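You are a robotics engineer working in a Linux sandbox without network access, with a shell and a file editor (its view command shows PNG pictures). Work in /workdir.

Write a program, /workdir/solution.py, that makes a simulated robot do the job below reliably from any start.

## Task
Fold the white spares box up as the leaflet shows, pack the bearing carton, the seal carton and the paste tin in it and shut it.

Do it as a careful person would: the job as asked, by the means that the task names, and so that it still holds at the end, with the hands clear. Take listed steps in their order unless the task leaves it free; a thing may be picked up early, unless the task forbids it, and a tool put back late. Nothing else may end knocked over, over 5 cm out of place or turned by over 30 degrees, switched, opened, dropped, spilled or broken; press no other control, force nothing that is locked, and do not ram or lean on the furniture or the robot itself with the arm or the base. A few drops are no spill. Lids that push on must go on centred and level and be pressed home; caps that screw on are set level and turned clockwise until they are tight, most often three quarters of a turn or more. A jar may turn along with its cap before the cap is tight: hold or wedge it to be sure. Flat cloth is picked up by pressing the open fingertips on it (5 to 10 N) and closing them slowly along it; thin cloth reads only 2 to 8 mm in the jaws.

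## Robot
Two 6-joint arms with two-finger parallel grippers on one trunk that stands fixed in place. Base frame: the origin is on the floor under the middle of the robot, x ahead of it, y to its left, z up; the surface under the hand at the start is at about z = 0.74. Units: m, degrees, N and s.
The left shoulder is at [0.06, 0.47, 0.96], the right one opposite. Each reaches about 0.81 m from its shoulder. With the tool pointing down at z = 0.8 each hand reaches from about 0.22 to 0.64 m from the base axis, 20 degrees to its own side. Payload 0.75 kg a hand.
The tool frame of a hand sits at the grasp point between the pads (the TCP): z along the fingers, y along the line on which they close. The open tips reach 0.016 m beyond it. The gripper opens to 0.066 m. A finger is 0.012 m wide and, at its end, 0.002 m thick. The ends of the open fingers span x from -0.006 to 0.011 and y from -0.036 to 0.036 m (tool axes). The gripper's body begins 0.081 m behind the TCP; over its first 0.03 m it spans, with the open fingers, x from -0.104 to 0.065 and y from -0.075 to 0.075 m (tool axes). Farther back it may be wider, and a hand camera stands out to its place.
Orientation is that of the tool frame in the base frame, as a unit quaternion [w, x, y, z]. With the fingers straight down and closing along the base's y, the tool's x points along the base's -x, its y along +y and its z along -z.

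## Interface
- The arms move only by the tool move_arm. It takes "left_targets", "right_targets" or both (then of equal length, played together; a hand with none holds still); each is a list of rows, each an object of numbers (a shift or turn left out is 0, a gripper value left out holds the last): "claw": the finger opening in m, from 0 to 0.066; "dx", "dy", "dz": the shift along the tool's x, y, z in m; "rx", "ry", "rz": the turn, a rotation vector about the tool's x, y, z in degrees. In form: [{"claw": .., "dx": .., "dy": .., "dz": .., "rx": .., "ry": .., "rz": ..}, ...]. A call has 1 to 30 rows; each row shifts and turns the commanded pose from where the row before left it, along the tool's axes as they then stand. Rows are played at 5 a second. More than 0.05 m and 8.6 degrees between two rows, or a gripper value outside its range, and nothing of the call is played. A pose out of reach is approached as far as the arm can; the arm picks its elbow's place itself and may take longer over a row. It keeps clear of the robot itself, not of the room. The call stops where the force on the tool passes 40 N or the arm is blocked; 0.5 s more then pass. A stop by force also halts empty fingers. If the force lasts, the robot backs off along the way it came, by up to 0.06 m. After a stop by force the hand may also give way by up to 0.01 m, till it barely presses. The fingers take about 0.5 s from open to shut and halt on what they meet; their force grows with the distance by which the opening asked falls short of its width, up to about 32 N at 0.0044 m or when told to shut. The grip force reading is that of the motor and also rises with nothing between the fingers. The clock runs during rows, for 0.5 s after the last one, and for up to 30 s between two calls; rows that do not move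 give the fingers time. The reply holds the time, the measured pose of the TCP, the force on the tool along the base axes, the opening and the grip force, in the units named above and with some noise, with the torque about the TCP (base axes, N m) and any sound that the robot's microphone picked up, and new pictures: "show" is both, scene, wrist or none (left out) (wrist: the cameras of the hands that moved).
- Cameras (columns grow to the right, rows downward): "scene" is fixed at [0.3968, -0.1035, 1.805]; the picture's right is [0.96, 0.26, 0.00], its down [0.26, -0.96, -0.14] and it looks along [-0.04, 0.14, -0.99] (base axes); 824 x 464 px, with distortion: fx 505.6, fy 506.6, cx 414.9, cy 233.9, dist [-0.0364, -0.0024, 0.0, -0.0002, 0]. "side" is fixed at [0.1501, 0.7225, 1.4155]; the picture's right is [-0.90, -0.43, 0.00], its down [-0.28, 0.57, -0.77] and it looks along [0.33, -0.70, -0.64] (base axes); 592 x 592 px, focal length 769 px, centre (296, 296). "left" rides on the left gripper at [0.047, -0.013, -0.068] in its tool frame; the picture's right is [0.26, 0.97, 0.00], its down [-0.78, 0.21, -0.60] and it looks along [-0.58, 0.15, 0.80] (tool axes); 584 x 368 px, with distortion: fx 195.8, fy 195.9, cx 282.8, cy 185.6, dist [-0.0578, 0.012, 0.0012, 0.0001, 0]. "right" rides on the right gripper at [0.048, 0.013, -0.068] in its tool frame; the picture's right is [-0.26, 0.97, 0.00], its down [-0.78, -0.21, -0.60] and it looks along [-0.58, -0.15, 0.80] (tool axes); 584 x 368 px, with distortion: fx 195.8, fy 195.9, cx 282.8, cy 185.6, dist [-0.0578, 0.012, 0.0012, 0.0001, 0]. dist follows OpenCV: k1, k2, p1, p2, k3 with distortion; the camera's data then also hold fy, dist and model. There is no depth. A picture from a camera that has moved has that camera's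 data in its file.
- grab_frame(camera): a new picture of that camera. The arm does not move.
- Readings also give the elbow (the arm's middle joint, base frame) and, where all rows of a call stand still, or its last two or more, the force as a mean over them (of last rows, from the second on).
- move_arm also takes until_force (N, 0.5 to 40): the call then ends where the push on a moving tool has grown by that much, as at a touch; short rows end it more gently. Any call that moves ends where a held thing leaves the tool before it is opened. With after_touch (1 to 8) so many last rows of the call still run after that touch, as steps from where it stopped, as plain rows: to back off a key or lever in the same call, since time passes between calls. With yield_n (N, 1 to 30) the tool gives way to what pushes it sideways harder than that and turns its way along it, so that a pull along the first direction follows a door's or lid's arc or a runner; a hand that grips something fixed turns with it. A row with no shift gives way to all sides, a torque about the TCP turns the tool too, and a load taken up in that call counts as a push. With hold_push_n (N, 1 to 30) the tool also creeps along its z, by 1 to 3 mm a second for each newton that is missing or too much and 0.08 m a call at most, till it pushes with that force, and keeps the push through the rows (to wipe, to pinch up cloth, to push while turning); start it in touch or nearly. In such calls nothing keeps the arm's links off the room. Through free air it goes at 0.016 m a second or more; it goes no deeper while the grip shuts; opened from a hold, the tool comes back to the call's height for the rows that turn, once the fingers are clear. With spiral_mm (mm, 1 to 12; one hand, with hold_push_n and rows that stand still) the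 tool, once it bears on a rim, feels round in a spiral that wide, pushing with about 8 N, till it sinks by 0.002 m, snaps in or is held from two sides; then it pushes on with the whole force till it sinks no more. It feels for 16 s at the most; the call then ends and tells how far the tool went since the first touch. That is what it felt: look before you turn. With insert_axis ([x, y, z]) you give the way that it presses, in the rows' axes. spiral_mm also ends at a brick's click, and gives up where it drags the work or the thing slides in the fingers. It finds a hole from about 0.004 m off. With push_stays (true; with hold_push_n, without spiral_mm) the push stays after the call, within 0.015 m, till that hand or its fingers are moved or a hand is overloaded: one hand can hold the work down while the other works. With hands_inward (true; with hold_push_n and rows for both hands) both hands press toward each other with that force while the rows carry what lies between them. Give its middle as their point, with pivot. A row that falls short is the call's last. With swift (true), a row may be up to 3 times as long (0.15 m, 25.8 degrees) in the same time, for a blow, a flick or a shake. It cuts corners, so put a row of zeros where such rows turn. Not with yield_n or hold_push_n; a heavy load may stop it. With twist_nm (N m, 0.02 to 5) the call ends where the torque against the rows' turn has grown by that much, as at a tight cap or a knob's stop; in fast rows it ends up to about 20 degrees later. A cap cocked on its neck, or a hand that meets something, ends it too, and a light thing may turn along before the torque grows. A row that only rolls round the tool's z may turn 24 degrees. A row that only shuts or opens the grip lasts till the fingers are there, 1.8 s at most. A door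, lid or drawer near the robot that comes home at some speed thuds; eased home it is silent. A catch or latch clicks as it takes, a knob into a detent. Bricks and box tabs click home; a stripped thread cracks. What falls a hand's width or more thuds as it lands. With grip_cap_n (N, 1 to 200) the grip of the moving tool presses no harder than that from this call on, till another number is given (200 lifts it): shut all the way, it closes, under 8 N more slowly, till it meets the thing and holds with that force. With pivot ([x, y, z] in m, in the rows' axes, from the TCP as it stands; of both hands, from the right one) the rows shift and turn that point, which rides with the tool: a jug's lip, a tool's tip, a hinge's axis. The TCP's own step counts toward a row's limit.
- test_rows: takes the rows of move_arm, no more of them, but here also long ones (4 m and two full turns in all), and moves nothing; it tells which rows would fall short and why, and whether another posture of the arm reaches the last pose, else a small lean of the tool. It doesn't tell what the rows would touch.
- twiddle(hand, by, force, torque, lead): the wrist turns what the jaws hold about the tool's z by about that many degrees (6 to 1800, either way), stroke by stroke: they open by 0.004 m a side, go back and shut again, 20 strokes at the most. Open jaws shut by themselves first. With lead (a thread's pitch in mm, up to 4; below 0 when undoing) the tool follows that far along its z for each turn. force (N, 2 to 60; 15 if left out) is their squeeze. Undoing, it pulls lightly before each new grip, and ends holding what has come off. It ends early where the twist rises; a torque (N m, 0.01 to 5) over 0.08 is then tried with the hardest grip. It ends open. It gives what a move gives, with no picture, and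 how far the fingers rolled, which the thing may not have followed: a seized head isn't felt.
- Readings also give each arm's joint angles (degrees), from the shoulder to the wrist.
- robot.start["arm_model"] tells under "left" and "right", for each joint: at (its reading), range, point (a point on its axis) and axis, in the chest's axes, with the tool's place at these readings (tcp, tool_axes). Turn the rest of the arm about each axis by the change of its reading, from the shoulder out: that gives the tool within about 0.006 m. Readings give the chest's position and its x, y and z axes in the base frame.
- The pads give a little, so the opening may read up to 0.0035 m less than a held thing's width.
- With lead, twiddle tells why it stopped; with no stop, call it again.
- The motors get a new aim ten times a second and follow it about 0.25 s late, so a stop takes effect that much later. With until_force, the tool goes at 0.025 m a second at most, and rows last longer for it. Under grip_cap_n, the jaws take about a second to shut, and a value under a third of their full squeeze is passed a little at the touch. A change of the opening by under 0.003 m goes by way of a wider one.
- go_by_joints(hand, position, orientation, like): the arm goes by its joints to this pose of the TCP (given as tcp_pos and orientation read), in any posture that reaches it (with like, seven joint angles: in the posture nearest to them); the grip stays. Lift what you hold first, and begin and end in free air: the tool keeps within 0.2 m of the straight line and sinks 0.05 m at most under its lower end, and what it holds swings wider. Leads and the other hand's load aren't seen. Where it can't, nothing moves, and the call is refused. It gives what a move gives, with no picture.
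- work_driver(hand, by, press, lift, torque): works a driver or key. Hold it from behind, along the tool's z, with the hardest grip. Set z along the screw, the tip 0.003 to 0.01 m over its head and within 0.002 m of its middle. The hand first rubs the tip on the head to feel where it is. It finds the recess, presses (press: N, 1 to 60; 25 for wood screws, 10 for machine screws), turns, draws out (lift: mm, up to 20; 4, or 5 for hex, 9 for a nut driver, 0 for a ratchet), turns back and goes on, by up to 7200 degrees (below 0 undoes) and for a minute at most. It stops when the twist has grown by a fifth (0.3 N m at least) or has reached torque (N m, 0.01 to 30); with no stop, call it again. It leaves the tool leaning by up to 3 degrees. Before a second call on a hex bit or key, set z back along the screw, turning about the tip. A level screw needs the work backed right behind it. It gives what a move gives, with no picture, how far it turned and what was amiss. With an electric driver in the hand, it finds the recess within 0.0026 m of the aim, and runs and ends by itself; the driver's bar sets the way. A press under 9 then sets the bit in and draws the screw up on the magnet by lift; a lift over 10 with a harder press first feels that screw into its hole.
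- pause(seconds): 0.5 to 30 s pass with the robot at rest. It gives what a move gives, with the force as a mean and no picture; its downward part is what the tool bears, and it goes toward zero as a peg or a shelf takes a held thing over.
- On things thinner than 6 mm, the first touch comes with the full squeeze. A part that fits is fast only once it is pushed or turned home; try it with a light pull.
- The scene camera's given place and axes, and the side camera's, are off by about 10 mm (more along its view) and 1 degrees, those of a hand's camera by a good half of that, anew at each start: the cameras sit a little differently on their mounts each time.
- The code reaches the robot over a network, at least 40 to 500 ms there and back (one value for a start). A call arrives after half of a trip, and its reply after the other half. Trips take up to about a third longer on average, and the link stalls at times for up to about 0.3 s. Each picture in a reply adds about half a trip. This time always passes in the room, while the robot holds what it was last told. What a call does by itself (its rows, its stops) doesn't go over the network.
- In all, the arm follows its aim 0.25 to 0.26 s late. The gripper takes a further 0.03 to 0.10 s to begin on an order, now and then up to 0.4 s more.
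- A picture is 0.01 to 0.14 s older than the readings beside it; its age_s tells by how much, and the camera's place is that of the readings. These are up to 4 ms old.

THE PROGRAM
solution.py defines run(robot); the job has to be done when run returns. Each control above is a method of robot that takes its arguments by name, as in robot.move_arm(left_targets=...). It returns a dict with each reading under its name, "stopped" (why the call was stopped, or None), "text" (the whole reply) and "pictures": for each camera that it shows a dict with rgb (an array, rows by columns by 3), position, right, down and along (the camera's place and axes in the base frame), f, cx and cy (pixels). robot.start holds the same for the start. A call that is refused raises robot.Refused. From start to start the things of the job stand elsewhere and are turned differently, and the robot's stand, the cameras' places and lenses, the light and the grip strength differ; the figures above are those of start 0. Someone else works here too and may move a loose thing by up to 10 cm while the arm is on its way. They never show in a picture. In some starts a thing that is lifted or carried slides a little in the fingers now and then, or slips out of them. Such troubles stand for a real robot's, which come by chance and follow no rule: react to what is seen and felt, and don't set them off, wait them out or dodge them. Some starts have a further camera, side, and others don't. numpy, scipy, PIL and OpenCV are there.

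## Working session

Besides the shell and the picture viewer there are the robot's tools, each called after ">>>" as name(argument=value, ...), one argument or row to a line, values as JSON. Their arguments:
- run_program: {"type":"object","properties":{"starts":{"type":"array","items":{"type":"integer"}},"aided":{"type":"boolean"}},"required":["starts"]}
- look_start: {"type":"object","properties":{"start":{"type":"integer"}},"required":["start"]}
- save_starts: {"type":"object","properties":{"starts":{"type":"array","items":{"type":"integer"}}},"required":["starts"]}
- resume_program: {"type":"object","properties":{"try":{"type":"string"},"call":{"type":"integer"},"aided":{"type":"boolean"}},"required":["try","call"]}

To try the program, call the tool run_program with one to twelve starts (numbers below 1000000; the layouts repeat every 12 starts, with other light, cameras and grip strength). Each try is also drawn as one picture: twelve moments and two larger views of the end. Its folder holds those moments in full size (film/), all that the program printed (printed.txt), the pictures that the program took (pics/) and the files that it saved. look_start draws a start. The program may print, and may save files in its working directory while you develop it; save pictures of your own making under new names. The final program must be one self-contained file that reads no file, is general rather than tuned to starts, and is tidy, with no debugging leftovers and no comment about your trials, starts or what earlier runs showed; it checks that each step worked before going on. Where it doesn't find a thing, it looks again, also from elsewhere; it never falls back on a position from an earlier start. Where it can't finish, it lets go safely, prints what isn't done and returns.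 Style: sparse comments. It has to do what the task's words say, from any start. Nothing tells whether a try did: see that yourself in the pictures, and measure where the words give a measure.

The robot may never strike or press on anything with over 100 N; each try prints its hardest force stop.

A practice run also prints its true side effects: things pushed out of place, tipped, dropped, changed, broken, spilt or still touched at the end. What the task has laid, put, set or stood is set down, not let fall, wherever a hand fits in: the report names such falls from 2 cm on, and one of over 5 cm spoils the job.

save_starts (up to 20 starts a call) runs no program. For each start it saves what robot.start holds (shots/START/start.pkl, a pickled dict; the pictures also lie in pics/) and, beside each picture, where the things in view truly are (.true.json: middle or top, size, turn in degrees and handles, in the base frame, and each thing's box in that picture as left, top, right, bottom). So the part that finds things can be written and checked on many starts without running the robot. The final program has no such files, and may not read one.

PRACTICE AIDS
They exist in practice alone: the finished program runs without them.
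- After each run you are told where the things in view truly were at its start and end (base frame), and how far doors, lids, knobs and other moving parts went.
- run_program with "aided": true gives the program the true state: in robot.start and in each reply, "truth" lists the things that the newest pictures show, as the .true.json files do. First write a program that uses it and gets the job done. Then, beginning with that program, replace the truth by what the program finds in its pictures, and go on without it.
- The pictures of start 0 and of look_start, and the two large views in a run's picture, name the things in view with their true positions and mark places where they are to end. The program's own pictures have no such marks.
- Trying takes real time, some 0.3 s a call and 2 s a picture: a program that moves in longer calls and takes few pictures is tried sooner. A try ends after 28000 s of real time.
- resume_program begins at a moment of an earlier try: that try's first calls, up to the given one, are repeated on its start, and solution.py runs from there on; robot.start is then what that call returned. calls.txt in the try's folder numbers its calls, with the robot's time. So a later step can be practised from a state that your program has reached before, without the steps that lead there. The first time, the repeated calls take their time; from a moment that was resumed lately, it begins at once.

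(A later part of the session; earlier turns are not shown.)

```bash
cd /workdir && cat src/d_move.py src/e_plan.py
```

```text
# ---------------------------------------------------------------- moving

def evenly(stations, pace):
    steps = []
    for a, b in zip(stations, stations[1:]):
        n = max(steps_between(a.pose, b.pose, pace, 3), int(abs(b.claw - a.claw) / .0031))
        steps += [a.toward(b, s).opened(a.claw + s * (b.claw - a.claw)) for s in np.arange(1, n + 1) / n]
    return steps


class Body:
    def __init__(self, robot):
        self.robot = robot
        self.left, self.right = self.arms = Arm('left'), Arm('right')
        self.clicks, self.carrying, self.rehearsing = 0, None, False
        self.note(robot.start)
        for arm in self.arms:
            arm.command = forward(arm.hand, arm.q)

    def note(self, reply):
        self.clicks += sum(line.count('click') for line in reply['text'].split('\n') if line.startswith('heard'))
        for arm in self.arms:
            arm.read(reply)
        return reply

    def go(self, arm):
        """Sets the commanded pose outright, whereas rows only shift it."""
        T = arm.command
        x, y, z, w = Rotation.from_matrix(T[:3, :3]).as_quat()
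        like = np.degrees(inverse(arm.hand, T))
        like[[0, 3, 5]] *= -SIDE[arm.hand]
        reply = self.note(self.robot.go_by_joints(hand=arm.hand, position=T[:3, 3].tolist(),
                                                  orientation=[float(v) for v in (w, x, y, z)],
                                                  like=np.insert(like, 2, 0).tolist()))
        return reply['stopped']

    def command_anew(self, arms):
        """Any stop makes the robot forget what both arms were told."""
        for _ in range(4):
            stopped = next(filter(None, (self.go(arm) for arm in arms)), None)
            if not stopped:
                return
            arms = sorted(self.arms, key=lambda arm: arm.at_rest)
        self.give_up(stopped)

    def jump(self, arm, q):
        arm.command = forward(arm.hand, q - drag(q)[0])
        self.command_anew([arm])
        arm.step, arm.way, arm.trim = Step(arm.true(q), arm.claw), np.zeros(6), np.zeros(6)

    def give_up(self, why):
        for arm in self.arms:
            if arm.at_rest:
                self.go(arm)
            else:
                arm.command = forward(arm.hand, arm.q - drag(arm.q)[0])
                arm.step, arm.way, arm.trim = Step(arm.tip, arm.claw), np.zeros(6), np.zeros(6)
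        raise Stopped('an arm was ' + why.split(';')[0].split(' (the readings')[0])

    def send(self, aims, easing=False, **options):
        """aims: for each row, the commanded pose and the opening of each arm that moves."""
        stops = 0
        while aims:
            targets = {arm.hand + '_targets': [arm.row_to(*a[arm]) for a in aims[:30]] for arm in aims[0]}
            stopped = self.note(self.robot.move_arm(**targets, **options))['stopped']
            if not stopped:
                aims = aims[30:]
                continue
            # Card that slides in the fingers ends a call, and so may friction as a push eases. Neither is a mishap.
            stops += 1
            if stops > 3 or self.carrying or not (easing or 'left the tool' in stopped):
                self.give_up(stopped)
            row = re.search(r'row (\d+)', stopped)
            aims = aims[min(int(row[1]) if row else 30, len(aims)) - 1:]
            for arm, (command, _) in aims[0].items():
                arm.command, arm.claw = command, -1
            self.command_anew(sorted(self.arms, key=lambda arm: arm.at_rest))

    def play(self, paths, **options):
        """paths: for each arm that moves, equally many steps."""
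        poses = {arm: [arm.command] + arm.commands(steps) for arm, steps in paths.items()}
        aims = []
        for arm in paths:
            arm.at_rest = False
        for k in range(len(next(iter(paths.values())))):
            n = max(steps_between(p[k], p[k + 1], .04, 7.5) for p in poses.values())
            aims += [{arm: (blend(p[k], p[k + 1], i / n), paths[arm][k].claw) for arm, p in poses.items()}
                     for i in range(1, n + 1)]
        self.send(aims, **options)

    def move(self, arm, stations, pace=.015, degrees=6, **options):
        """Straight lines through the stations."""
        steps = []
        for a, b in zip([arm.step] + stations, stations):
            n = steps_between(a.pose, b.pose, pace, degrees)
            steps += [a.toward(b, (k + 1) / n) for k in range(n)]
        self.play({arm: steps}, **options)

    def glide(self, arm, stations, pace=.004, **options):
        """As move, but the fingers open or shut evenly on the way."""
        self.play({arm: evenly([arm.step] + stations, pace)}, **options)

    def track(self, arm, stations, pace=.004):
        """As glide, but bit by bit, making up for what the joints lag."""
        steps = evenly([arm.step] + stations, pace)
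        for k in range(0, len(steps), 4):
            self.play({arm: steps[k:k + 4]})
            arm.make_up(.7)
        self.settle(arm, .002, 2)

    def swing(self, arm, q, claw):
        start = arm.joints(arm.step.pose)
        n = int(np.max(np.abs(q - start) / np.radians([4, 4, 5, 7, 7, 7]))) + 1
        self.play({arm: [Step(arm.true(start + (q - start) * (k + 1) / n), claw) for k in range(n)]})

    def settle(self, arm, within=.001, tries=3):
        for _ in range(tries):
            if norm((arm.tip - arm.step.pose)[:3, 3]) < within:
                break
            arm.make_up()
            self.play({arm: [arm.step]})

    def grip(self, arm, claw, **options):
        arm.claw, arm.step = -1, arm.step.opened(claw)
        self.send([{arm: (arm.command, claw)}], **options)

    def look(self, camera):
        return Picture(self.robot.grab_frame(camera=camera)['pictures'][camera])


# ---------------------------------------------------------------- choosing ways

class Plan(NamedTuple):
    cost: float
    steps: list
    detail: object = None
    arm: Arm = None
    balls: np.ndarray = None


def parked(hand):
    return np.radians([-5 * SIDE[hand], -15, 112, 0, 83, 0])


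def withdrawn(hand):
    return np.radians([25 * SIDE[hand], -42, 125, 0, 97, 0])


def lookout(hand):
    return np.radians([-45 * SIDE[hand], 5, 74, 0, 101, 0])


def bearing(arm, point):
    return np.degrees(np.arctan2(*(point[:2] - shoulder(arm.hand)[:2])[::-1]))


def corner(R, claw, finger, point, toward=-UP):
    """The step that brings the leading corner of a fingertip (-1, 1, or 0 for either) to a point."""
    corners = np.array([(x, m * claw / 2, 0) for x in (-.005, .005) for m in ((finger,) if finger else (1, -1))]) @ R.T
    behind = (corners @ toward).max() - corners @ toward
    weights = np.exp(-behind / .0005)
    lead = weights @ (corners + behind[:, None] * toward) / weights.sum()
    return Step(pose(R, point - lead), claw, spot=lead @ R)


def apart(way, stands):
    """For each stand of one arm's spheres, the gap to the other arm's spheres all along its way."""
    way, points = way.reshape(-1, len(RADII), 3), stands.reshape(-1, 3)
    gaps = np.min([(cdist(points, spheres) - RADII).min(1) for spheres in way], 0)
    return (gaps.reshape(stands.shape[:-1]) - RADII).min(-1)


class Planner(Body):
    def other(self, arm):
        return self.left if arm is self.right else self.right

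    def card(self, but=(), **angles):
        return slabs(self.place, {**self.angles, **angles}, but)

    def room(self):
        deck = pose(p=[-.12, 0, .735]), np.array([.3, .7, .1])
        loose = [item.block() for item in self.items if item.place is not None and item is not self.wanted]
        return [deck] + self.table.boards + [(T, half - .007) for T, half in loose]

    def rank(self, arm, plans, card, card_for_fingers=()):
        """Those of the plans that the arm can follow without hitting anything, the best first."""
        if not plans:
            return []
        q, centres = balls(arm, np.array([[s.pose for s in p.steps] for p in plans]),
                           np.array([[s.claw for s in p.steps] for p in plans]))
        q[..., 1] += .04 * (centres[..., 0, 2] < TABLE + .015)
        slack = np.degrees(np.minimum(q - LOW, HIGH - q).min((1, 2)))
        bend = np.degrees(q[..., 4].min(1))
        leap = np.degrees(np.abs(np.diff(q, axis=1)).max((1, 2), initial=0))
        index = np.flatnonzero((slack > 0) & (bend > 14) & (leap < 70))
        centres = centres[index]
        hand, fingers = centres[..., FINGERS:, :], centres[..., :FINGERS, :]
        gap = np.min([(distance(centres, self.room()) - RADII).min((1, 2)) - .008,
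                      (hand[..., 2] - RADII[FINGERS:]).min((1, 2)) - TABLE - .004,
                      (distance(hand, card) - RADII[FINGERS:]).min((1, 2)),
                      (distance(fingers, card_for_fingers) - RADII[:FINGERS]).min((1, 2))], 0)
        cost = (np.array([plans[i].cost for i in index]) + 2 * np.maximum(0, 10 - slack[index])
                + np.maximum(0, 30 - bend[index]) + 1500 * np.maximum(0, .012 - gap))
        return [plans[index[k]]._replace(cost=cost[k], arm=arm, balls=centres[k])
                for k in np.argsort(cost) if gap[k] > 0]

    def holds(self, arm, spots):
        """Ways to press shut fingers on one of the spots (x, y, cost) of the box frame."""
        plans = []
        for x, y, cost in spots:
            point = carry(on_table(self.place), [x * MM, y * MM, CARD])
            azimuth, cost = bearing(arm, point), cost + 3000 * max(0, .03 - self.table.inside([point])[0])
            for lean, skew, roll in product((8, 22, 35, 46), range(-90, 91, 30), range(-135, 136, 45)):
                step = corner(aim(azimuth + skew, lean, roll), 0., 0, point)
                plans.append(Plan(cost + .3 * lean + .02 * abs(roll), [step]))
        return plans

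    def choose(self, what, plans, card, spots=(), swept=(), arms=None):
        """The best plan for either arm; with spots, also a hold for the other hand that is out of its way."""
        found = []
        for arm in arms or self.arms:
            ranked = self.rank(arm, plans, card) if arm.ready else []
            if not spots:
                found += [(plan.cost, plan, None) for plan in ranked[:1]]
            elif ranked and self.other(arm).ready:
                walls = [s for s in self.card() + list(swept) if s[0][2, 3] > TABLE + CARD]
                holds = self.rank(self.other(arm), self.holds(self.other(arm), spots), walls, walls)
                for plan in ranked[:4] if holds else ():
                    gaps = apart(plan.balls, np.array([hold.balls[0] for hold in holds]))
                    found += [(plan.cost + hold.cost + 1000 * max(0, .035 - gap), plan, hold)
                              for hold, gap in zip(holds, gaps) if gap > .015]
        if not found:
            raise OutOfReach(f'no arm can get at the {what}')
        return min(found, key=lambda f: f[0])[1:]

    def travel(self, arm, step):
        """Up, across by the joints and down to the step, as low as leaves room."""
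        if self.rehearsing:
            raise Rehearsed
        blocks, other = self.room() + self.card(), self.other(arm)
        standing = balls(other, other.tip, other.opening)[1]
        best = None
        for height in TABLE + np.array([.085, .12, .16, .2, .25]):
            a, b = (s.raised(max(0, height - s.pose[2, 3])) for s in (arm.step.pressing(0), step))
            if best and not (arm.reaches(a.pose) and arm.reaches(b.pose)):
                break
            way = np.array([arm.true(q) for q in np.linspace(arm.joints(a.pose), arm.joints(b.pose), 25)])
            centres = balls(arm, way, np.full(len(way), WIDE))[1]
            gap = min((distance(centres, blocks) - RADII).min(), apart(centres, standing),
                      (centres[..., 2] - RADII).min() - TABLE - .025)
            if best is None or gap > best[0] + .002:
                best = gap, a, b
            if gap > .025:
                break
        gap, a, b = best
        self.trace('gap', arm, gap)
        if a.pose[2, 3] > arm.step.pose[2, 3] + .003:
            self.move(arm, [a])
        self.swing(arm, arm.joints(b.pose), step.claw)
        if b.pose[2, 3] > step.pose[2, 3]:
            self.move(arm, [step], pace=.012)

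    def park(self, arm):
        if not arm.at_rest:
            self.travel(arm, Step(arm.true(parked(arm.hand)), WIDE))
            self.jump(arm, parked(arm.hand))
            arm.at_rest = True

    def withdraw(self):
        for arm in self.arms:
            self.park(arm)
            self.jump(arm, withdrawn(arm.hand))

    def set_down(self, arm):
        self.carrying = None
        if arm.opening > .015:
            with suppress(Stopped):
                self.move(arm, [Step(arm.tip, 0.).raised(TABLE + .005 - arm.tip[2, 3])], pace=.005, until_force=15)

    def back_off(self):
        """Lets go and draws both hands back along their fingers."""
        if self.carrying:
            self.set_down(self.carrying)
        self.wanted = None
        for arm in sorted(self.arms, key=lambda a: norm(a.step.push)):
            for slant in (.5, 2, 0) if not arm.at_rest else ():
                step = Step(arm.tip, min(WIDE, arm.opening + .02 * (arm.opening > .001)))
                away = step.shifted(.05 * unit(slant * UP - step.pose[:3, 2]))
                with suppress(Stopped):
                    self.move(arm, [step] * 3 + [away], pace=.008, grip_cap_n=200)
                    break

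    def leave(self):
        for act in (self.back_off, lambda: self.park(self.left), lambda: self.park(self.right)):
            with suppress(Failed, self.robot.Refused):
                act()

    def press(self, hold, force):
        step = hold.steps[0]
        self.travel(hold.arm, step.raised(.012))
        self.peek(hold.arm)
        self.move(hold.arm, [step.raised(-.001), step.raised(-.001).pressing(force)], pace=.005)

    def release(self, arm):
        step = arm.step.pressing(0)
        self.move(arm, [step, step.raised(.004), step.raised(.03)], easing=True)
```

View /workdir/runs/057_start131/film.png

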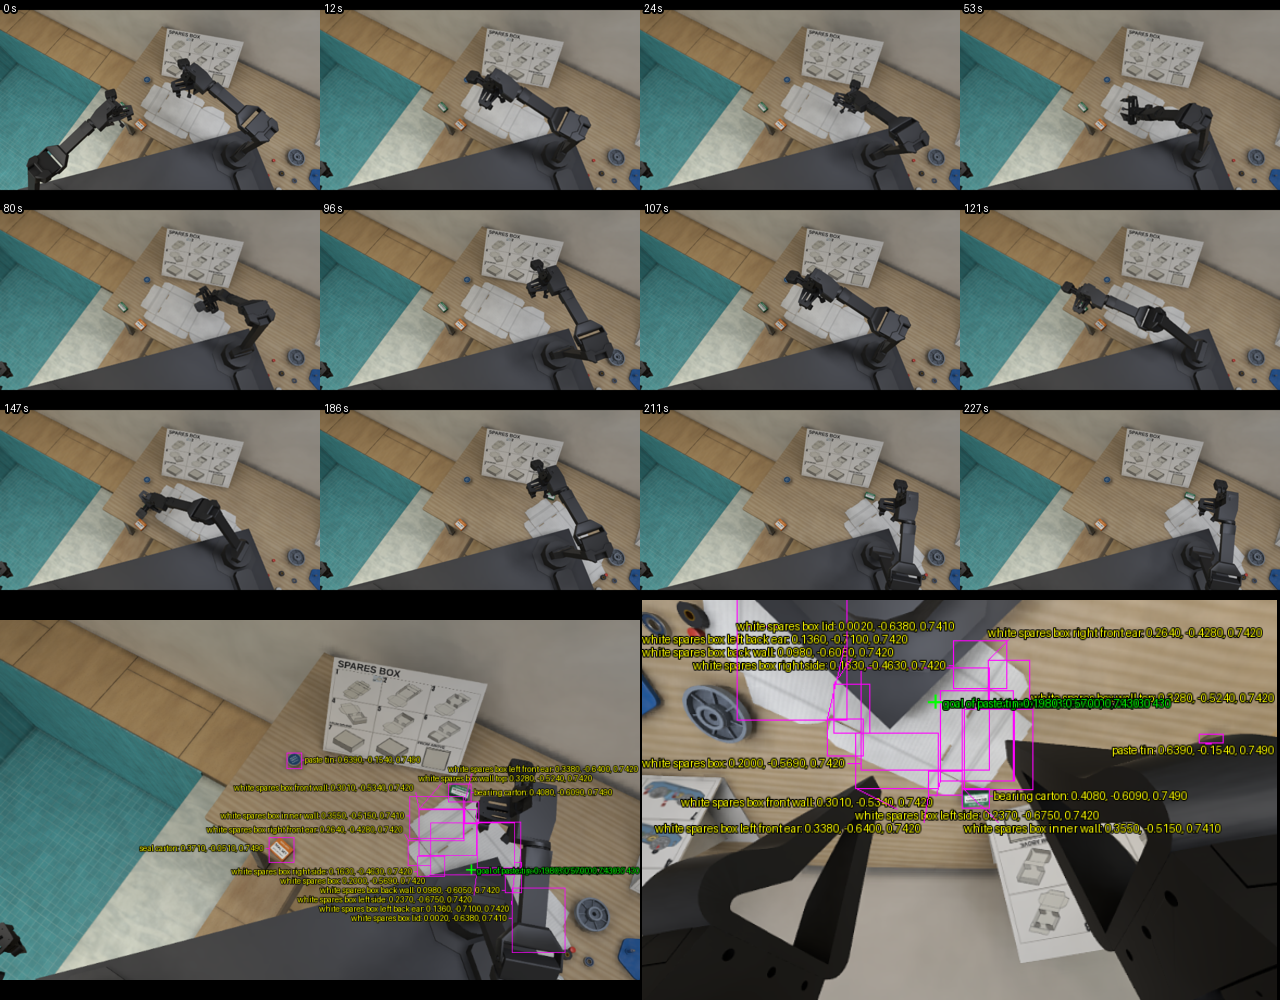

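```bash
cd /workdir && cat dev/h.py | head -150; sed -n 66,84p runs/057_start131/calls.txt | cut -c1-200
```

```text
"""dev harness: loads src, counts calls, checkpoints, records pictures with truth"""
import glob,pickle,os,time,sys,traceback
os.environ.setdefault('OMP_NUM_THREADS','1');os.environ.setdefault('OPENBLAS_NUM_THREADS','1')
for _f in sorted(glob.glob(os.environ.get('SRC','/workdir/src')+'/*.py')): exec(compile(open(_f).read(),_f,'exec'))
cv2.setNumThreads(1)
np.set_printoptions(precision=1,suppress=True,linewidth=170)
LIVE=os.path.basename(os.path.dirname(os.getcwd()))=='runs'
if LIVE: OUT=sys.stdout;sys.stdout=open('log.txt','w',buffering=1)
OPT=dict(cheat=True,full=False,until=9)
class Spy:
    def __init__(s,r): s.r=r;s.start=r.start;s.Refused=r.Refused;s.n=0;s.truth={};s.t=0;s.fresh=set();s.bad=0;s.keep=False
    def __getattr__(s,k):
        f=getattr(s.r,k)
        def g(**a):
            s.n+=1;r=f(**a);s.t=r.get('t',s.t)
            if r.get('truth') and not s.keep: s.fresh=set()
            for t in r.get('truth') or []:
                n=t['name'].replace('white spares box','box').replace('box ','');s.truth[n]=t;s.fresh.add(n)
            for l in r['text'].split('\n'):
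                if not l.startswith(('t:','left_','right_','chest','taken','stops so')) and 'allow a turn' not in l: print('\n   [%d] %s'%(s.n,l[:160].replace('; the commanded pose is now the measured one','')))
            s.bad+='out of reach' in r['text']
            assert s.bad<12
            return r
        return g
NAMES={'right side':'side-','left side':'side+','right front ear':'front ear-','left front ear':'front ear+','right back ear':'back ear-','left back ear':'back ear+','front wall':'front','wall top':'top','inner wall':'inner','back wall':'back','lid':'lid','right lid wing':'wing-','left lid wing':'wing+','lid flap':'tuck'}
SHORT=dict(zip(NAMES.values(),'Sn Sf Efn Eff Ebn Ebf F T I B L Wn Wf K'.split()))
def raw_place(job):
    T=job.robot.truth;b=T['box'];x0=np.r_[b['centre'][:2],np.radians(b['yaw']%360-180)]
    ks=[k for k in('right side','left side','front wall','back wall') if k in job.robot.fresh]
    P=[crease(NAMES[k])[:3,3] for k in ks];Q=[T[k]['pivot'] for k in ks]
    if 'box' in job.robot.fresh or len(ks)<2: P.append([0,0,0]);Q.append(b['centre'])
    P,Q=np.array(P),np.array(Q)
    return least_squares(lambda x:np.r_[(carry(on_table(x),P)-Q)[:,:2].ravel(),(x[2]-x0[2])*.06],x0).x
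def true_state(job):
    if 'box' not in job.robot.truth or 'off' not in job.__dict__: return None,None
    B=job.off@on_table(raw_place(job))
    return np.r_[B[:2,3],np.arctan2(B[1,0],B[0,0])],{v:job.robot.truth[k]['now'] for k,v in NAMES.items() if k in job.robot.truth}
def angles_text(A,was={},by=1.5): return ' '.join('%s%.0f'%(v,A[k]) for k,v in SHORT.items() if k in A and abs(A[k]-was.get(k,0))>by)
def ints(m): return ','.join('%d'%v for v in np.round(np.ravel(np.array(m,float))))
def _trace(j,name,arm,*more,full=False):
    if j.rehearsing: return
    if name=='gap':
        if more[0]<.003: print('!GAP%s%d'%(arm.hand[0],more[0]*1e3),end=' ')
        return
    if arm is None:
        text,score,*place=more;s=''
        if place:
            s=ints(place[0]*[1e3,1e3,57.3]);t=j.robot.truth.get(text)
            if t and 'off' in j.__dict__: s+=' err '+ints(np.r_[(place[0][:2]-carry(j.off,t['centre'])[:2])*1e3,0 if 'tin' in text else (np.degrees(place[0][2])-t['yaw']+90)%180-90])
        print(('\n%d '%j.robot.n if name!='cal' else '')+'%s %.2f %s;'%(text,score,s),end=' ');return
    if more: print('\n%d'%j.robot.n,name,arm.hand[0].upper(),*[ints(m) for m in more],end=': ');j.seen=dict(j.angles);return
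    e=on_table(j.place)[:3,:3].T@(arm.tip-arm.step.pose)[:3,3]*1e3
    if full and OPT['full']: j.look('side' if 'side' in j.cameras else 'scene')
    place,A=true_state(j);s=''
    if A is not None:
        if full: s=angles_text(A,j.seen,2)+(' b'+ints((place-j.place)*[1e3,1e3,57.3]) if norm((place-j.place)*[1,1,.1])>.004 else '');j.seen=A
        elif name in A: s='%.0f'%(A[name]+(A.get('top',0) if name=='inner' else 0))
    print('%s o%.0f e%s F%.0f |'%(s,arm.opening*1e3,ints(e),norm(arm.force)),end=' ')
Job.trace=_trace
_note=Job.note
def note(j,r): j.reply=r;return _note(j,r)
Job.note=note
_pinit=Picture.__init__
def pinit(s,data): _pinit(s,data);s.data={k:v for k,v in data.items() if k!='rgb'}
Picture.__init__=pinit
_place=Picture.place
def pplace(s,*a): s.placed=a;return _place(s,*a)
Picture.place=pplace
def pack_picture(p): return dict(p.data,png=cv2.imencode('.png',p.rgb,[cv2.IMWRITE_PNG_COMPRESSION,1])[1],placed=p.__dict__.get('placed',(p.pose,(.0005,.0005),[])))
def unpack_picture(d):
    p=Picture(dict(d,rgb=cv2.imdecode(d['png'],1)))
    if 'placed' in d: p.hand=None if d['placed'][1][0]<.001 else 1;return p.place(*d['placed'])
    p.pose=d['pose'];p.hand=d['hand'];p.balls=d.get('balls')
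    if p.hand is None: return p.place(p.pose,(.0005,.0005),p.balls)
    own=np.c_[balls(Arm('left'),*p.hand)[1],RADII][:FINGERS]
    return p.place(p.pose,(.006,.002),np.r_[p.balls,own])
def record(j,kind,pictures,parts):
    place,A=true_state(j)
    if LIVE:
        os.makedirs('rec',exist_ok=True)
        pickle.dump(dict(kind=kind,pictures=[pack_picture(p) for p in pictures],parts=parts,place=j.place,angles=dict(j.angles),true_place=place,true_angles=A,
            tilt=j.robot.truth.get('box',{}).get('tilt'),items=j.items,phase=j.phase),open('rec/%04d_%s.pk'%(j.robot.n,kind),'wb'))
    return place,A
_measure,_stayed,_locate,_anchor=Job.measure,Job.stayed,Job.locate,Job.anchor
def _m(j,pictures,part):
    parts=(part,)
    place,A=record(j,'loc',pictures,parts);p0,A0=j.place,dict(j.angles);r=1,99
    if OPT['cheat'] is True: j.place,j.angles=place,A
    else: r=_measure(j,pictures,part)
    print('=>',ints(j.place*[1e3,1e3,57.3]),angles_text(j.angles,A0,2.5),'%.2f/%d'%r,end=' ')
    if place is not None and OPT['cheat'] is not True:
        d=(j.place-place)*[1e3,1e3,57.3];fresh=[v for k,v in NAMES.items() if k in j.robot.fresh and v!='top']
        e={n:bend(j.angles,n)-bend(A,n) for n in fresh};t=' '.join('%s%.0f'%(SHORT[n],bend(A,n)) for n in fresh if abs(e[n])>(3.5 if n in parts else 6))
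        if np.abs(d).max()>2.5 or t: print('  !!TRUE',ints(d),t,end=' ')
        if OPT['cheat']=='rescue' and (np.abs(d).max()>8 or any(abs(e.get(n,0))>15 for n in parts[:1])): print('RESCUED',end=' ');j.place,j.angles=place,A
    if j.robot.truth.get('box',{}).get('tilt'): print('TILT',j.robot.truth['box']['tilt'],end=' ')
    return r
def stayed(j,picture):
    place,A=record(j,'peek',[picture],())
    true=place is None or norm((place-j.place)*[1,1,.15])<.005
    if OPT['cheat'] is True: return true
    r=_stayed(j,picture)
    if r!=true and place is not None: print('!!PEEK',r,ints((place-j.place)*[1e3,1e3,57.3]),end=' ')
    return r
_spot=Job.spot
def spot(j,item,picture,middle,reach):
    if reach<.5: record(j,'item',[picture],(item.name,middle,reach))
    return _spot(j,item,picture,middle,reach)
Job.spot=spot
def locate(j,*a,**k): j.robot.fresh=set();j.robot.keep=True;_locate(j,*a,**k);j.robot.keep=False;save(j)
def anchor(j):
    _anchor(j)
    if 'box' in j.robot.truth: j.look('scene');j.off=on_table(j.place)@inv(on_table(raw_place(j)))
Job.measure,Job.stayed,Job.locate,Job.anchor=_m,stayed,locate,anchor
def key(r): return '%.2f_%s'%(r['t'],'_'.join('%.4f'%v for v in list(r['left_tcp_pos'])+list(r['right_tcp_pos'])))
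def save(j):
    if not LIVE: return
    os.makedirs('ck',exist_ok=True);f=os.path.abspath('ck/%04d.ck'%j.robot.n)
    pickle.dump(({k:v for k,v in j.__dict__.items() if k not in('robot','reply')},j.robot.n,j.robot.truth),open(f,'wb'))
    print(key(j.reply),f,file=open('/workdir/dev/index.txt','a'));print('(ck %d)'%j.robot.n,end=' ')
PHASES='survey fold_sides fold_ears fold_front fold_lid pack_all close'.split()
def begin(robot):
    j=Job(Spy(robot));j.phase=0;j.cameras=list(robot.start.get('pictures') or [])
    if robot.start['t']>1:
        num=lambda k:np.array(k.split('_'),float)*[.003,1,1,1,1,1,1];me='_'+os.getcwd().split('_')[-1]+'/'
        f=min((norm(num(k)-num(key(robot.start))),f) for k,f in map(str.split,open('/workdir/dev/index.txt')) if me in f and OPT.get('run','') in f)[1]
        d,j.robot.n,j.robot.truth=pickle.load(open(f,'rb'));j.__dict__.update(d);j.note(robot.start);print('resumed',f)
        j.robot.fresh=set(j.robot.truth)
        for i in j.items: i.__dict__.setdefault("carried",False)
    return j
def inject(j,plan):
    """own fault injection: plan = {method: {nth call: shift of the believed place | share of the way at which to let go}}"""
    for fn,at in plan.items():
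        def wrap_(fn=fn,at=at,old=getattr(Job,fn),n=[0]):
            def g(j,*a,**k):
                if j.rehearsing: return old(j,*a,**k)
                n[0]+=1
                if n[0] in at and fn!='ferry': print('\n!INJECT',fn,at[n[0]]);j.place=j.place+np.array(at[n[0]])*[1e-3,1e-3,.01745]
                elif n[0] in at:
                    def move(arm,steps,**o):
                        del j.move;c=int(len(steps)*at[n[0]]);j.move(arm,steps[:c],**o);print('\n!INJECT drop',ints(arm.tip[:3,3]*1e3))
                        j.grip(arm,WIDE);j.grip(arm,0.);raise Stopped('injected')
                    j.move=move
                return old(j,*a,**k)
            setattr(Job,fn,g)
        wrap_()
def main(robot,**opt):
    OPT.update(opt);j=begin(robot);t0=time.time()
    if LIVE: inject(j,OPT.get('faults',{}).get(int(os.getcwd().split('start')[-1]),{}))
    try:
66 130.3 s move_arm
67 131.3 s move_arm
68 132.9 s move_arm
69 133.8 s move_arm
70 134.1 s grab_frame
71 136.1 s move_arm
72 137.7 s move_arm
73 138.6 s move_arm
74 140.3 s move_arm
75 147.2 s move_arm
76 154.0 s move_arm
77 160.8 s move_arm
78 165.3 s move_arm
79 167.7 s move_arm
80 168.6 s go_by_joints
81 171.4 s move_arm
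82 172.6 s move_arm
83 179.4 s move_arm
84 180.7 s move_arm
```

```bash
cd /workdir && cat src/b_arm.py; for s in 104 119 155 164; do echo "=== $s"; tail -n 22 runs/057_start$s/log.txt | cut -c1-260; echo; done
```

```text
# ---------------------------------------------------------------- arms

SIDE = {'left': 1, 'right': -1}
UPPER, CRANK, FORE, HAND = np.hypot(.3, .05955), np.arctan2(.05955, .3), .3, .19974
LOW = np.radians([-172, -100, 24, -172, -102, -172])
HIGH = np.radians([172, 68, 156, 172, 123, 172])
STIFFNESS = np.array([145, 265, 227, 70, 50, 10])
TIP = pose(p=[.0025, 0, .0155])
WIDE = 0.066


def shoulder(hand):
    return np.array([.06, .47 * SIDE[hand], .96])


def forward(hand, q):
    A = rot('z', q[0])
    B = A @ rot('y', q[1] + q[2])
    R = B @ rot('z', q[3]) @ rot('y', q[4]) @ rot('z', q[5])
    upper = (A @ rot('y', q[1] + CRANK))[:, 2]
    return pose(R, shoulder(hand) + UPPER * upper + FORE * B[:, 2] + HAND * R[:, 2])


def inverse(hand, T):
    """Joint angles for one pose or a stack of poses."""
    x, y, z = np.moveaxis(T[..., :3, 3] - HAND * T[..., :3, 2] - shoulder(hand), -1, 0)
    bend = np.arccos(np.clip((x * x + y * y + z * z - UPPER ** 2 - FORE ** 2) / (2 * UPPER * FORE), -1, 1))
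    q1, q3 = np.arctan2(y, x), bend + CRANK
    q2 = np.arctan2(np.hypot(x, y), z) - CRANK - np.arctan2(FORE * np.sin(bend), UPPER + FORE * np.cos(bend))
    c1, s1, c, s = (np.asarray(v)[..., None] for v in (np.cos(q1), np.sin(q1), np.cos(q2 + q3), np.sin(q2 + q3)))
    out, across = c1 * T[..., 0, :3] + s1 * T[..., 1, :3], c1 * T[..., 1, :3] - s1 * T[..., 0, :3]
    under, ahead = c * out - s * T[..., 2, :3], s * out + c * T[..., 2, :3]
    return np.stack([q1, q2, q3, np.arctan2(across[..., 2], under[..., 2]), np.arccos(np.clip(ahead[..., 2], -1, 1)),
                     np.arctan2(ahead[..., 1], -ahead[..., 0])], -1)


def drag(q):
    """Middle and half width of the band by which each joint trails its command."""
    rising = .85 + 1.24 * np.sin(q[1] + CRANK) + .88 * np.sin(q[1] + q[2])
    plus = np.array([-.14, .22, .03, -.17, -.2, -.13])
    minus = np.array([.15, rising, .87, .17, .25, .17])
    return np.radians(plus + minus) / 2, np.radians(minus - plus) / 2


class Step(NamedTuple):
    """A pose of the fingertips, the opening asked for, and a force to exert at a spot of the hand."""
    pose: np.ndarray
    claw: float
    push: np.ndarray = np.zeros(3)
    spot: np.ndarray = np.zeros(3)

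    def shifted(self, by):
        return self._replace(pose=pose(p=by) @ self.pose)

    def raised(self, by):
        return self.shifted([0, 0, by])

    def pressing(self, force):
        return self._replace(push=np.array([0, 0, -force]))

    def opened(self, claw):
        return self._replace(claw=claw)

    def toward(self, other, s):
        return Step(blend(self.pose, other.pose, s), other.claw, self.push + s * (other.push - self.push), other.spot)


class Arm:
    """One arm. Its poses are true poses of the point between the fingertips' ends."""

    def __init__(self, hand):
        self.hand = hand
        self.errors = np.zeros(21)
        self.mount = None
        self.command = None
        self.way = np.zeros(6)
        self.trim = np.zeros(6)
        self.step = Step(np.eye(4), WIDE)
        self.claw = WIDE
        self.ready = self.at_rest = False

    def read(self, reply):
        q = np.radians(np.delete(reply[self.hand + '_joint angles'], 2))
        q[[0, 3, 5]] *= -SIDE[self.hand]
        miss = reply[self.hand + '_tcp_pos'] - forward(self.hand, q)[:3, 3]
        J = self.jacobian(q)
        self.q = q + J.T @ np.linalg.solve(J @ J.T + .003 * np.eye(3), miss)
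        self.opening = reply[self.hand + '_opening']
        self.force = np.array(reply[self.hand + '_contact_force'])

    def jacobian(self, q, point=(0, 0, 0)):
        at = carry(forward(self.hand, q), point)
        return np.array([carry(forward(self.hand, q + d), point) - at for d in 1e-5 * np.eye(6)]).T / 1e-5

    def effort(self, q, step):
        """By how much the joints must be commanded beyond q to push as the step asks."""
        if not step.push.any():
            return np.zeros(6)
        return step.push @ self.jacobian(q, carry(TIP, step.spot)) / STIFFNESS

    def base(self, errors=None):
        foot = shoulder(self.hand)
        return pose(p=foot) @ nudge((self.errors if errors is None else errors)[6:12]) @ pose(p=-foot)

    def true(self, q, errors=None):
        e = self.errors if errors is None else errors
        q = q + e[:6]
        q[2] += .011 * np.sin(q[1] + q[2])
        return self.base(e) @ forward(self.hand, q) @ TIP @ pose(p=e[12:15])

    def eye(self, errors=None):
        return self.mount @ nudge((self.errors if errors is None else errors)[15:])

    @property
    def tip(self):
        return self.true(self.q)

    def joints(self, T):
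        read = inv(self.base()) @ T @ inv(TIP)
        for _ in range(4):
            q = inverse(self.hand, read) - self.errors[:6]
            read = forward(self.hand, q + self.errors[:6]) @ inv(self.true(q)) @ T
        return q

    def reaches(self, T):
        q = self.joints(T)
        return bool(np.all(q > LOW) and np.all(q < HIGH))

    def commands(self, steps):
        """Commanded poses that take the joints through the steps in spite of their friction."""
        at, out = self.joints(self.step.pose) if self.step.push.any() else self.q, []
        for step in steps:
            q = np.clip(self.joints(step.pose), LOW - .02, HIGH + .02)
            change, effort = q - at, self.effort(q, step)
            way = np.sign(effort) if norm(step.push) > norm(self.step.push) + 4 else self.way
            moves = (np.abs(change) > np.radians(.4 if effort.any() else .12)) | (change * way > 0)
            way = np.where(moves, np.sign(change), way)
            self.trim = self.trim * (way == self.way) * np.exp(-np.abs(change) / .2)
            self.way, self.step, at = way, step, np.where(moves, q, at)
            middle, half = drag(q)
            if way[1] < 0 and step.push[2] < -.9 * norm(step.push):
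                half[1] *= -.4
            out.append(forward(self.hand, q - middle + half * way + self.trim + effort))
        return out

    def make_up(self, share=1.):
        short = self.joints(self.step.pose) - self.q
        self.trim = np.clip(self.trim + share * short * ((short * self.way > 0) | (short * self.trim < 0)), -.016, .016)

    def row_to(self, T, claw):
        D = inv(self.command) @ T
        values = np.r_[D[:3, 3], np.degrees(turn_of(D[:3, :3]))]
        row = dict(zip(('dx', 'dy', 'dz', 'rx', 'ry', 'rz'), map(float, values.round(9))))
        self.command, claw = T, float(np.clip(claw, 0, WIDE))
        if abs(claw - self.claw) > .003:
            row['claw'] = self.claw = claw
        return row


def steps_between(A, B, shift, degrees):
    angle = np.degrees(norm(turn_of(A[:3, :3].T @ B[:3, :3])))
    return max(1, int(np.ceil(max(norm(B[:3, 3] - A[:3, 3]) / shift, angle / degrees) - 1e-6)))


=== 104
905 TROUBLE a spare is in the way (no arm can move the paste tin) 0.00 ; => 480,-125,-13  0.71/299 (ck 911) 
914 paste tin 0.65 609,-90,0 err -1,-4,0; 
914 TROUBLE a spare is in the way (no arm can move the paste tin) 0.00 ; => 480,-125,-13  0.72/295 (ck 920) 
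923 paste tin 0.66 608,-90,0 err -2,-5,0; 
923 TROUBLE a spare is in the way (no arm can move the paste tin) 0.00 ; => 480,-125,-13  0.72/291 (ck 929) 
932 paste tin 0.66 608,-90,0 err -2,-4,0; 
932 TROUBLE a spare is in the way (no arm can move the paste tin) 0.00 ; => 480,-125,-13  0.72/293 (ck 938) 
941 paste tin 0.66 609,-90,0 err -1,-5,0; 
941 TROUBLE a spare is in the way (no arm can move the paste tin) 0.00 ; => 480,-125,-13  0.72/296 (ck 947) 
950 paste tin 0.66 608,-90,0 err -2,-4,0; 
950 TROUBLE a spare is in the way (no arm can move the paste tin) 0.00 ; => 480,-125,-13  0.72/301 (ck 956) 
959 paste tin 0.65 608,-90,0 err -2,-5,0; 
959 TROUBLE a spare is in the way (no arm can move the paste tin) 0.00 ; => 480,-125,-13  0.72/296 (ck 965) 
968 paste tin 0.64 609,-89,0 err -1,-4,0; 
968 TROUBLE a spare is in the way (no arm can move the paste tin) 0.00 ; => 480,-125,-13  0.72/294 (ck 974) 
977 paste tin 0.65 608,-90,0 err -2,-4,0; 
977 TROUBLE a spare is in the way (no arm can move the paste tin) 0.00 ; => 480,-125,-13  0.72/294 (ck 983) 
986 paste tin 0.65 608,-90,0 err -2,-5,0; 
986 TROUBLE a spare is in the way (no arm can move the paste tin) 0.00 ; => 480,-125,-13  0.72/294 (ck 992) 
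995 paste tin 0.65 609,-91,0 err -1,-5,0; 
995 TROUBLE a spare is in the way (no arm can move the paste tin) 0.00 ; => 480,-125,-13  0.72/295 (ck 1001) 
FAILED fold_lid: a spare is in the way (no arm can move the paste tin) n=1001 t=1840 real=1360 cpu=89 Sn89 Sf89 Efn90 Eff90 Ebn91 Ebf91 F89 T89 I90 Wn91 Wf94

=== 119
1222 bearing carton R 273,-645,29 560,-150,269 24 80: 
1226 bearing carton 0.78 274,-647,27 err 3,1,0;  o33 e-1,-1,-1 F11 |  o33 e0,0,0 F5 | 
1242 bearing carton 0.85 559,-149,269 err -2,0,2; => 421,-114,-11  0.70/354 (ck 1248) 
1248 lid R 0: T85 I94 L58 b0,5,1 o3 e0,-3,2 F18 | => 420,-110,-10  0.67/208 (ck 1272) 
1272 lid R 0,0,-1: T84 I95 B12 L64 o0 e2,-2,0 F9 | B6 L72 o0 e1,0,1 F11 | B14 L68 o0 e2,-1,-1 F13 | B23 L59 b4,2,1 o0 e4,-3,-1 F25 | B56 L38 b7,4,1 o0 e7,3,12 F14 | B76 b7,4,1 o0 e5,4,11 F5 | B90 b7,4,1 o0 e4,4,11 F5 | => 427,-111,-10 B59 L18 0.70/153   !!TRUE
## pack_all t=2739 
1333 paste tin 0.91 654,-194,0 err -2,0,0; 
1336 paste tin 0.91 655,-193,0 err -2,0,0; 
1339 seal carton 0.92 561,-244,213 err -1,1,3; 
1339 seal carton R 561,-244,213 422,-145,261 0 72: 
1343 seal carton 0.79 561,-245,212 err -1,1,2;  o44 e3,0,0 F5 |  o44 e0,2,2 F14 | 
1361 seal carton 0.85 422,-146,261 err -1,0,3; => 428,-111,-9  0.76/320   !!TRUE 1,-2,0 B42 L37 Wf91 (ck 1368) 
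1371 paste tin 0.90 655,-192,0 err -1,1,0; 
1374 paste tin 0.91 655,-193,0 err -2,1,0; 
1377 bearing carton 0.82 559,-149,269 err -2,0,2; 
1377 bearing carton R 559,-149,269 401,-86,-9 16 72: 
1381 bearing carton 0.74 561,-150,269 err 0,-1,2;  o57 e1,-1,4 F4 |  o57 e1,2,3 F20 | 
1399 bearing carton 0.81 399,-85,351 err 0,-1,1; => 424,-109,-9  0.75/326   !!TRUE 0,-2,0 B42 L37 Wf91 (ck 1406) 
1409 paste tin 0.91 655,-193,0 err -1,0,0; 
1412 paste tin 0.91 655,-192,0 err -2,1,0; 
1412 TROUBLE a spare is not packed (no arm can move the paste tin) 0.00 ; => 424,-109,-9  0.76/318   !!TRUE 0,-2,0 B42 L37 Wf91 (ck 1419) 
FAILED pack_all: there is no place where the arms can get at the box n=1419 t=2887 real=2130 cpu=191 Sn90 Sf89 Efn90 Eff90 Ebn91 Ebf90 F90 T84 I95 B42 L37 Wn94 Wf91 K57

=== 155
1019 tuck R 0,0,-1 22 47,43,92: 
   [1024] stopped in row 7 (right hand): the force on the tool passed its limit at 42 N (the readings are from after the stop)

1025 TROUBLE the lid flap is not up (an arm was stopped in row 7 (right hand): the force on the tool passed its limit at 42 N) 0.00 ; => 435,-110,-11  0.76/83 (ck 1033) 
1033 tuck R 0,0,-1 22 47,43,92: 
   [1038] stopped in row 7 (right hand): the force on the tool passed its limit at 40 N (the readings are from after the stop)

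1039 TROUBLE the lid flap is not up (an arm was stopped in row 7 (right hand): the force on the tool passed its limit at 40 N) 0.00 ; => 442,-107,-11  0.74/79 (ck 1047) 
1047 slide R 420,-125,-11:  o2 e0,1,-1 F14 | => 420,-122,-11  0.75/103 (ck 1063) 
1063 tuck R 0,0,-1 22 47,43,91: 
   [1068] stopped in row 7 (right hand): the force on the tool passed its limit at 40 N (the readings are from after the stop)

1069 TROUBLE the lid flap is not up (an arm was stopped in row 7 (right hand): the force on the tool passed its limit at 40 N) 0.00 ; => 424,-120,-11  0.75/89 (ck 1077) 
1077 tuck R 0,0,-1 22 47,43,92: 
   [1082] stopped in row 7 (right hand): the force on the tool passed its limit at 40 N (the readings are from after the stop)

1083 TROUBLE the lid flap is not up (an arm was stopped in row 7 (right hand): the force on the tool passed its limit at 40 N) 0.00 ; => 429,-118,-11  0.75/84 (ck 1091) 
1091 tuck R 0,0,-1 22 47,43,91: 
   [1096] stopped in row 7 (right hand): the force on the tool passed its limit at 40 N (the readings are from after the stop)

1097 TROUBLE the lid flap is not up (an arm was stopped in row 7 (right hand): the force on the tool passed its limit at 40 N) 0.00 ; => 434,-116,-11  0.75/85 (ck 1105) 
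FAILED fold_lid: the lid flap is not up (an arm was stopped in row 7 (right hand): the force on the tool passed its limit at 40 N) n=1105 t=2072 real=1523 cpu=90 Sn89 Sf89 Efn90 Eff90 Ebn91 Ebf90 F89 T88 I92 Wn94 Wf95 K15

=== 164
## pack_all t=2337 
1193 paste tin 0.94 256,-86,0 err 1,-3,0; 
1193 paste tin R 256,-86,0 420,-157,19 8 72: 
1197 paste tin 0.83 257,-85,0 err 2,-2,0;  o42 e1,0,-1 F7 |  o42 e1,1,0 F11 | 
1211 paste tin 0.86 420,-158,0 err 0,-3,0; => 427,-123,-11  0.68/264   !!TRUE 2,-1,-1 B43 L36 K67 (ck 1218) 
1221 seal carton 0.94 608,-166,54 err -2,-2,1; 
1224 seal carton 0.94 610,-166,54 err -1,-2,1; 
1227 bearing carton 0.88 638,-247,176 err -1,-2,2; 
1227 bearing carton R 638,-247,176 397,-97,169 16 72: 
1231 bearing carton 0.75 640,-248,174 err 1,-2,0;  o33 e-1,0,-3 F9 |  o33 e2,3,3 F10 | 
1247 bearing carton 0.84 398,-97,170 err 1,-3,2; => 428,-124,-11  0.71/249   !!TRUE 1,-2,-1 B42 L36 K67 (ck 1254) 
1257 seal carton 0.95 610,-166,54 err -1,-2,1; 
1260 seal carton 0.94 610,-166,54 err -1,-2,1; 
1260 TROUBLE a spare is not packed (no arm can move the seal carton) 0.00 ; => 428,-124,-11  0.72/243   !!TRUE 2,-2,-1 B42 L36 K67 (ck 1267) 
1267 slide R 440,-165,-11:  o2 e0,0,-1 F13 | => 441,-168,-11  0.43/120   !!TRUE 1,-2,-1 B25 L36 K67 => 441,-168,-11  0.43/189   !!TRUE 1,-2,0 B25 L36 K67 => 441,-168,-11  0.42/246   !!TRUE 0,-2,0 B25 L36 K67 (ck 1304) 
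1307 seal carton 0.94 610,-166,54 err -1,-2,1; 
1307 seal carton R 610,-166,54 481,-159,-11 16 73: 
1311 seal carton 0.82 611,-165,54 err 1,-1,1;  o44 e2,2,-1 F12 |  o44 e2,1,1 F11 | 
1328 seal carton 0.89 479,-159,350 err -1,-3,1; => 442,-167,-11  0.44/195   !!TRUE 0,-2,-1 B25 L35 K67 => 441,-167,-11 Wf99 0.44/355   !!TRUE 0,-2,-1 B25 L35 Wf92 K67 => 442,-167,-11  0.45/487   !!TRUE 0,-2,0 B25 L35 Wf92 K67 (ck 1355) 
## close t=2641 
1355 slide R 420,-125,-11:  o2 e0,0,0 F9 | => 420,-125,-11  0.40/120   !!TRUE 0,-2,0 B25 L35 Wf92 K67 => 420,-125,-11  0.40/193   !!TRUE 0,-2,0 B25 L35 Wf92 K67 => 420,-125,-11  0.40/263   !!TRUE 0,-2,0 B25 L35 Wf92 K67 
FAILED close: the box cannot be made out n=1391 t=2712 real=2038 cpu=164 Sn90 Sf90 Efn90 Eff90 Ebn90 Ebf90 F90 T93 I86 B25 L35 Wn93 Wf92 K67
```

```bash
cd /workdir && for s in 104 119 155; do echo "=== $s"; grep -E "carton|tin|slide|^##" runs/057_start$s/log.txt | grep -E " R | L |##|slide|TROUBLE" | cut -c1-150 | head -32; echo; done; grep -E "^(9[0-9][0-9]|10[01][0-9]) " runs/057_start155/log.txt | cut -c1-200 | tail -22
```

```text
=== 104
## survey t=0 
## fold_sides t=99 
66 bearing carton R 463,10,234 640,-262,534 24 40: 
95 seal carton R 514,-52,-6 640,-166,24 32 20: 
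122 paste tin R 376,-28,0 608,-86,30 32 20: 
190 slide R 390,-170,-20:  o2 e0,1,0 F17 | => 387,-170,-21  0.85/37 (ck 206) l 6 0.85 0,0,0; r 7 0.85 0,0,0; 
## fold_ears t=696 => 375,-168,-25  0.73/30 (ck 401) 
## fold_front t=1097 
626 slide R 396,-180,-23:  o2 e0,-1,0 F10 | => 395,-182,-23  0.82/109 (ck 641) 
647 slide R 406,-160,-23:  o2 e-1,0,-1 F13 | => 404,-162,-23  0.83/109 (ck 662) 
## fold_lid t=1358 
793 slide R 425,-120,-10:  o2 e1,0,-1 F10 | => 425,-118,-10  0.77/98 (ck 808) 
896 TROUBLE a spare is in the way (no arm can move the paste tin) 0.00 ; => 480,-125,-13  0.71/297 (ck 902) 
905 TROUBLE a spare is in the way (no arm can move the paste tin) 0.00 ; => 480,-125,-13  0.71/299 (ck 911) 
914 TROUBLE a spare is in the way (no arm can move the paste tin) 0.00 ; => 480,-125,-13  0.72/295 (ck 920) 
923 TROUBLE a spare is in the way (no arm can move the paste tin) 0.00 ; => 480,-125,-13  0.72/291 (ck 929) 
932 TROUBLE a spare is in the way (no arm can move the paste tin) 0.00 ; => 480,-125,-13  0.72/293 (ck 938) 
941 TROUBLE a spare is in the way (no arm can move the paste tin) 0.00 ; => 480,-125,-13  0.72/296 (ck 947) 
950 TROUBLE a spare is in the way (no arm can move the paste tin) 0.00 ; => 480,-125,-13  0.72/301 (ck 956) 
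959 TROUBLE a spare is in the way (no arm can move the paste tin) 0.00 ; => 480,-125,-13  0.72/296 (ck 965) 
968 TROUBLE a spare is in the way (no arm can move the paste tin) 0.00 ; => 480,-125,-13  0.72/294 (ck 974) 
977 TROUBLE a spare is in the way (no arm can move the paste tin) 0.00 ; => 480,-125,-13  0.72/294 (ck 983) 
986 TROUBLE a spare is in the way (no arm can move the paste tin) 0.00 ; => 480,-125,-13  0.72/294 (ck 992) 
995 TROUBLE a spare is in the way (no arm can move the paste tin) 0.00 ; => 480,-125,-13  0.72/295 (ck 1001) 

=== 119
## survey t=0 
## fold_sides t=91 
63 seal carton R 354,-44,213 368,-598,213 0 20: 
249 slide R 370,-170,-26:  o2 e0,1,-1 F10 | => 369,-169,-26  0.72/119 (ck 266) l 6 0.73 0,0,0; r 7 0.73 0,0,0; 
## fold_ears t=761 => 361,-170,-28  0.62/40 (ck 405) 
532 slide R 395,-185,-26:  o2 e1,2,0 F10 | => 395,-184,-26  0.72/152 (ck 549) 
## fold_front t=1176 
575 slide R 375,-175,-26:  o2 e0,0,0 F15 | => 376,-173,-26  0.73/126 (ck 591) 
666 slide R 375,-175,-26:  o2 e0,0,0 F13 | => 376,-175,-26  0.73/128 (ck 681) 
755 slide R 375,-175,-26:  o2 e1,0,0 F12 | => 377,-175,-26  0.72/126 (ck 770) 
797 bearing carton R 484,36,209 560,-262,509 32 70: 
## fold_lid t=1814 
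918 slide R 410,-140,-15:  o2 e-2,0,1 F11 | => 409,-139,-16  0.79/107 (ck 935) 
983 slide R 425,-130,-10:  o2 e0,-1,0 F12 | => 425,-130,-10  0.77/101 (ck 999) 
1045 bearing carton R 561,-262,147 272,-646,387 8 60: 
1115 slide R 420,-125,-11:  o2 e0,1,-1 F10 | => 420,-123,-11  0.73/104 (ck 1131) 
1177 TROUBLE a spare is far off (no arm can move the paste tin) 0.00 ; => 421,-113,-11  0.70/358 (ck 1183) 
1186 TROUBLE a spare is far off (no arm can move the paste tin) 0.00 ; => 421,-114,-11  0.70/358 (ck 1192) 
1195 seal carton R 368,-596,212 560,-246,212 0 60: 
1222 bearing carton R 273,-645,29 560,-150,269 24 80: 
## pack_all t=2739 
1339 seal carton R 561,-244,213 422,-145,261 0 72: 
1377 bearing carton R 559,-149,269 401,-86,-9 16 72: 
1412 TROUBLE a spare is not packed (no arm can move the paste tin) 0.00 ; => 424,-109,-9  0.76/318   !!TRUE 0,-2,0 B42 L37 Wf91 (ck 1419) 

=== 155
## survey t=0 
## fold_sides t=81 
63 bearing carton R 491,28,209 368,-598,239 32 20: 
93 seal carton R 361,-49,213 256,-598,543 8 20: 
162 slide R 380,-160,-26:  o4 e1,-1,-1 F16 | => 373,-165,-23  0.81/97 (ck 181) l 2 0.82 0,0,0; l 2 0.82 0,0,0; l 5 0.82 0,0,0; r 6 0.82 0,0,0; 
## fold_ears t=742 => 376,-170,-26  0.66/37 (ck 413) 
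538 slide R 395,-175,-26:  o2 e0,0,-1 F14 | => 396,-175,-26  0.74/110 (ck 553) 
## fold_front t=1116 
579 slide R 375,-175,-26:  o2 e0,0,-2 F15 | => 376,-175,-26  0.75/118 (ck 594) 
644 slide R 376,-160,-29:  o2 e0,0,0 F13 | => 377,-160,-29  0.74/124 (ck 659) 
## fold_lid t=1375 
707 slide R 410,-140,-15:  o2 e1,0,0 F12 | => 410,-141,-15  0.79/103 (ck 724) 
827 slide R 425,-130,-10:  o2 e-1,0,1 F13 | => 424,-129,-10  0.77/105 (ck 842) 
924 slide R 420,-125,-11:  o2 e-1,0,1 F5 | => 419,-126,-11  0.75/105 (ck 943) 
1047 slide R 420,-125,-11:  o2 e0,1,-1 F14 | => 420,-122,-11  0.75/103 (ck 1063) 

903 wing- R -10,0,1 44 26,9,172: 73 o55 e-2,-1,0 F21 | 80 o54 e0,0,0 F26 | 88 o51 e2,0,0 F24 | 92 o50 e2,0,-1 F28 | 96 o50 e3,1,-1 F30 | 170 o10 e2,2,1 F37 | => 458,-131,-10 Wn96 0.77/87 (ck 924) 
924 slide R 420,-125,-11:  o2 e-1,0,1 F5 | => 419,-126,-11  0.75/105 (ck 943) 
943 tuck R 45,0,-1 8 33,47,43: 0 o49 e0,-1,0 F17 | 11 o48 e0,-1,0 F21 | 21 o48 e0,-1,0 F27 | 31 o47 e1,1,0 F30 | 38 o43 e3,1,-1 F26 | => 418,-118,-10 K14 0.73/85 (ck 963) 
963 tuck R 0,0,-1 22 47,43,92: 
969 TROUBLE the lid flap is not up (an arm was stopped in row 7 (right hand): the force on the tool passed its limit at 44 N) 0.00 ; => 420,-117,-11  0.74/90 (ck 977) 
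977 tuck R 0,0,-1 22 47,43,92: 
983 TROUBLE the lid flap is not up (an arm was stopped in row 7 (right hand): the force on the tool passed its limit at 40 N) 0.00 ; => 423,-116,-11  0.74/82 (ck 991) 
991 tuck R 0,0,-1 22 47,43,92: 
997 TROUBLE the lid flap is not up (an arm was stopped in row 7 (right hand): the force on the tool passed its limit at 40 N) 0.00 ; => 426,-115,-11  0.75/85 (ck 1005) 
1005 tuck R 0,0,-1 22 47,43,91: 
1011 TROUBLE the lid flap is not up (an arm was stopped in row 7 (right hand): the force on the tool passed its limit at 40 N) 0.00 ; => 431,-112,-11  0.75/84 (ck 1019) 
1019 tuck R 0,0,-1 22 47,43,92: 
```

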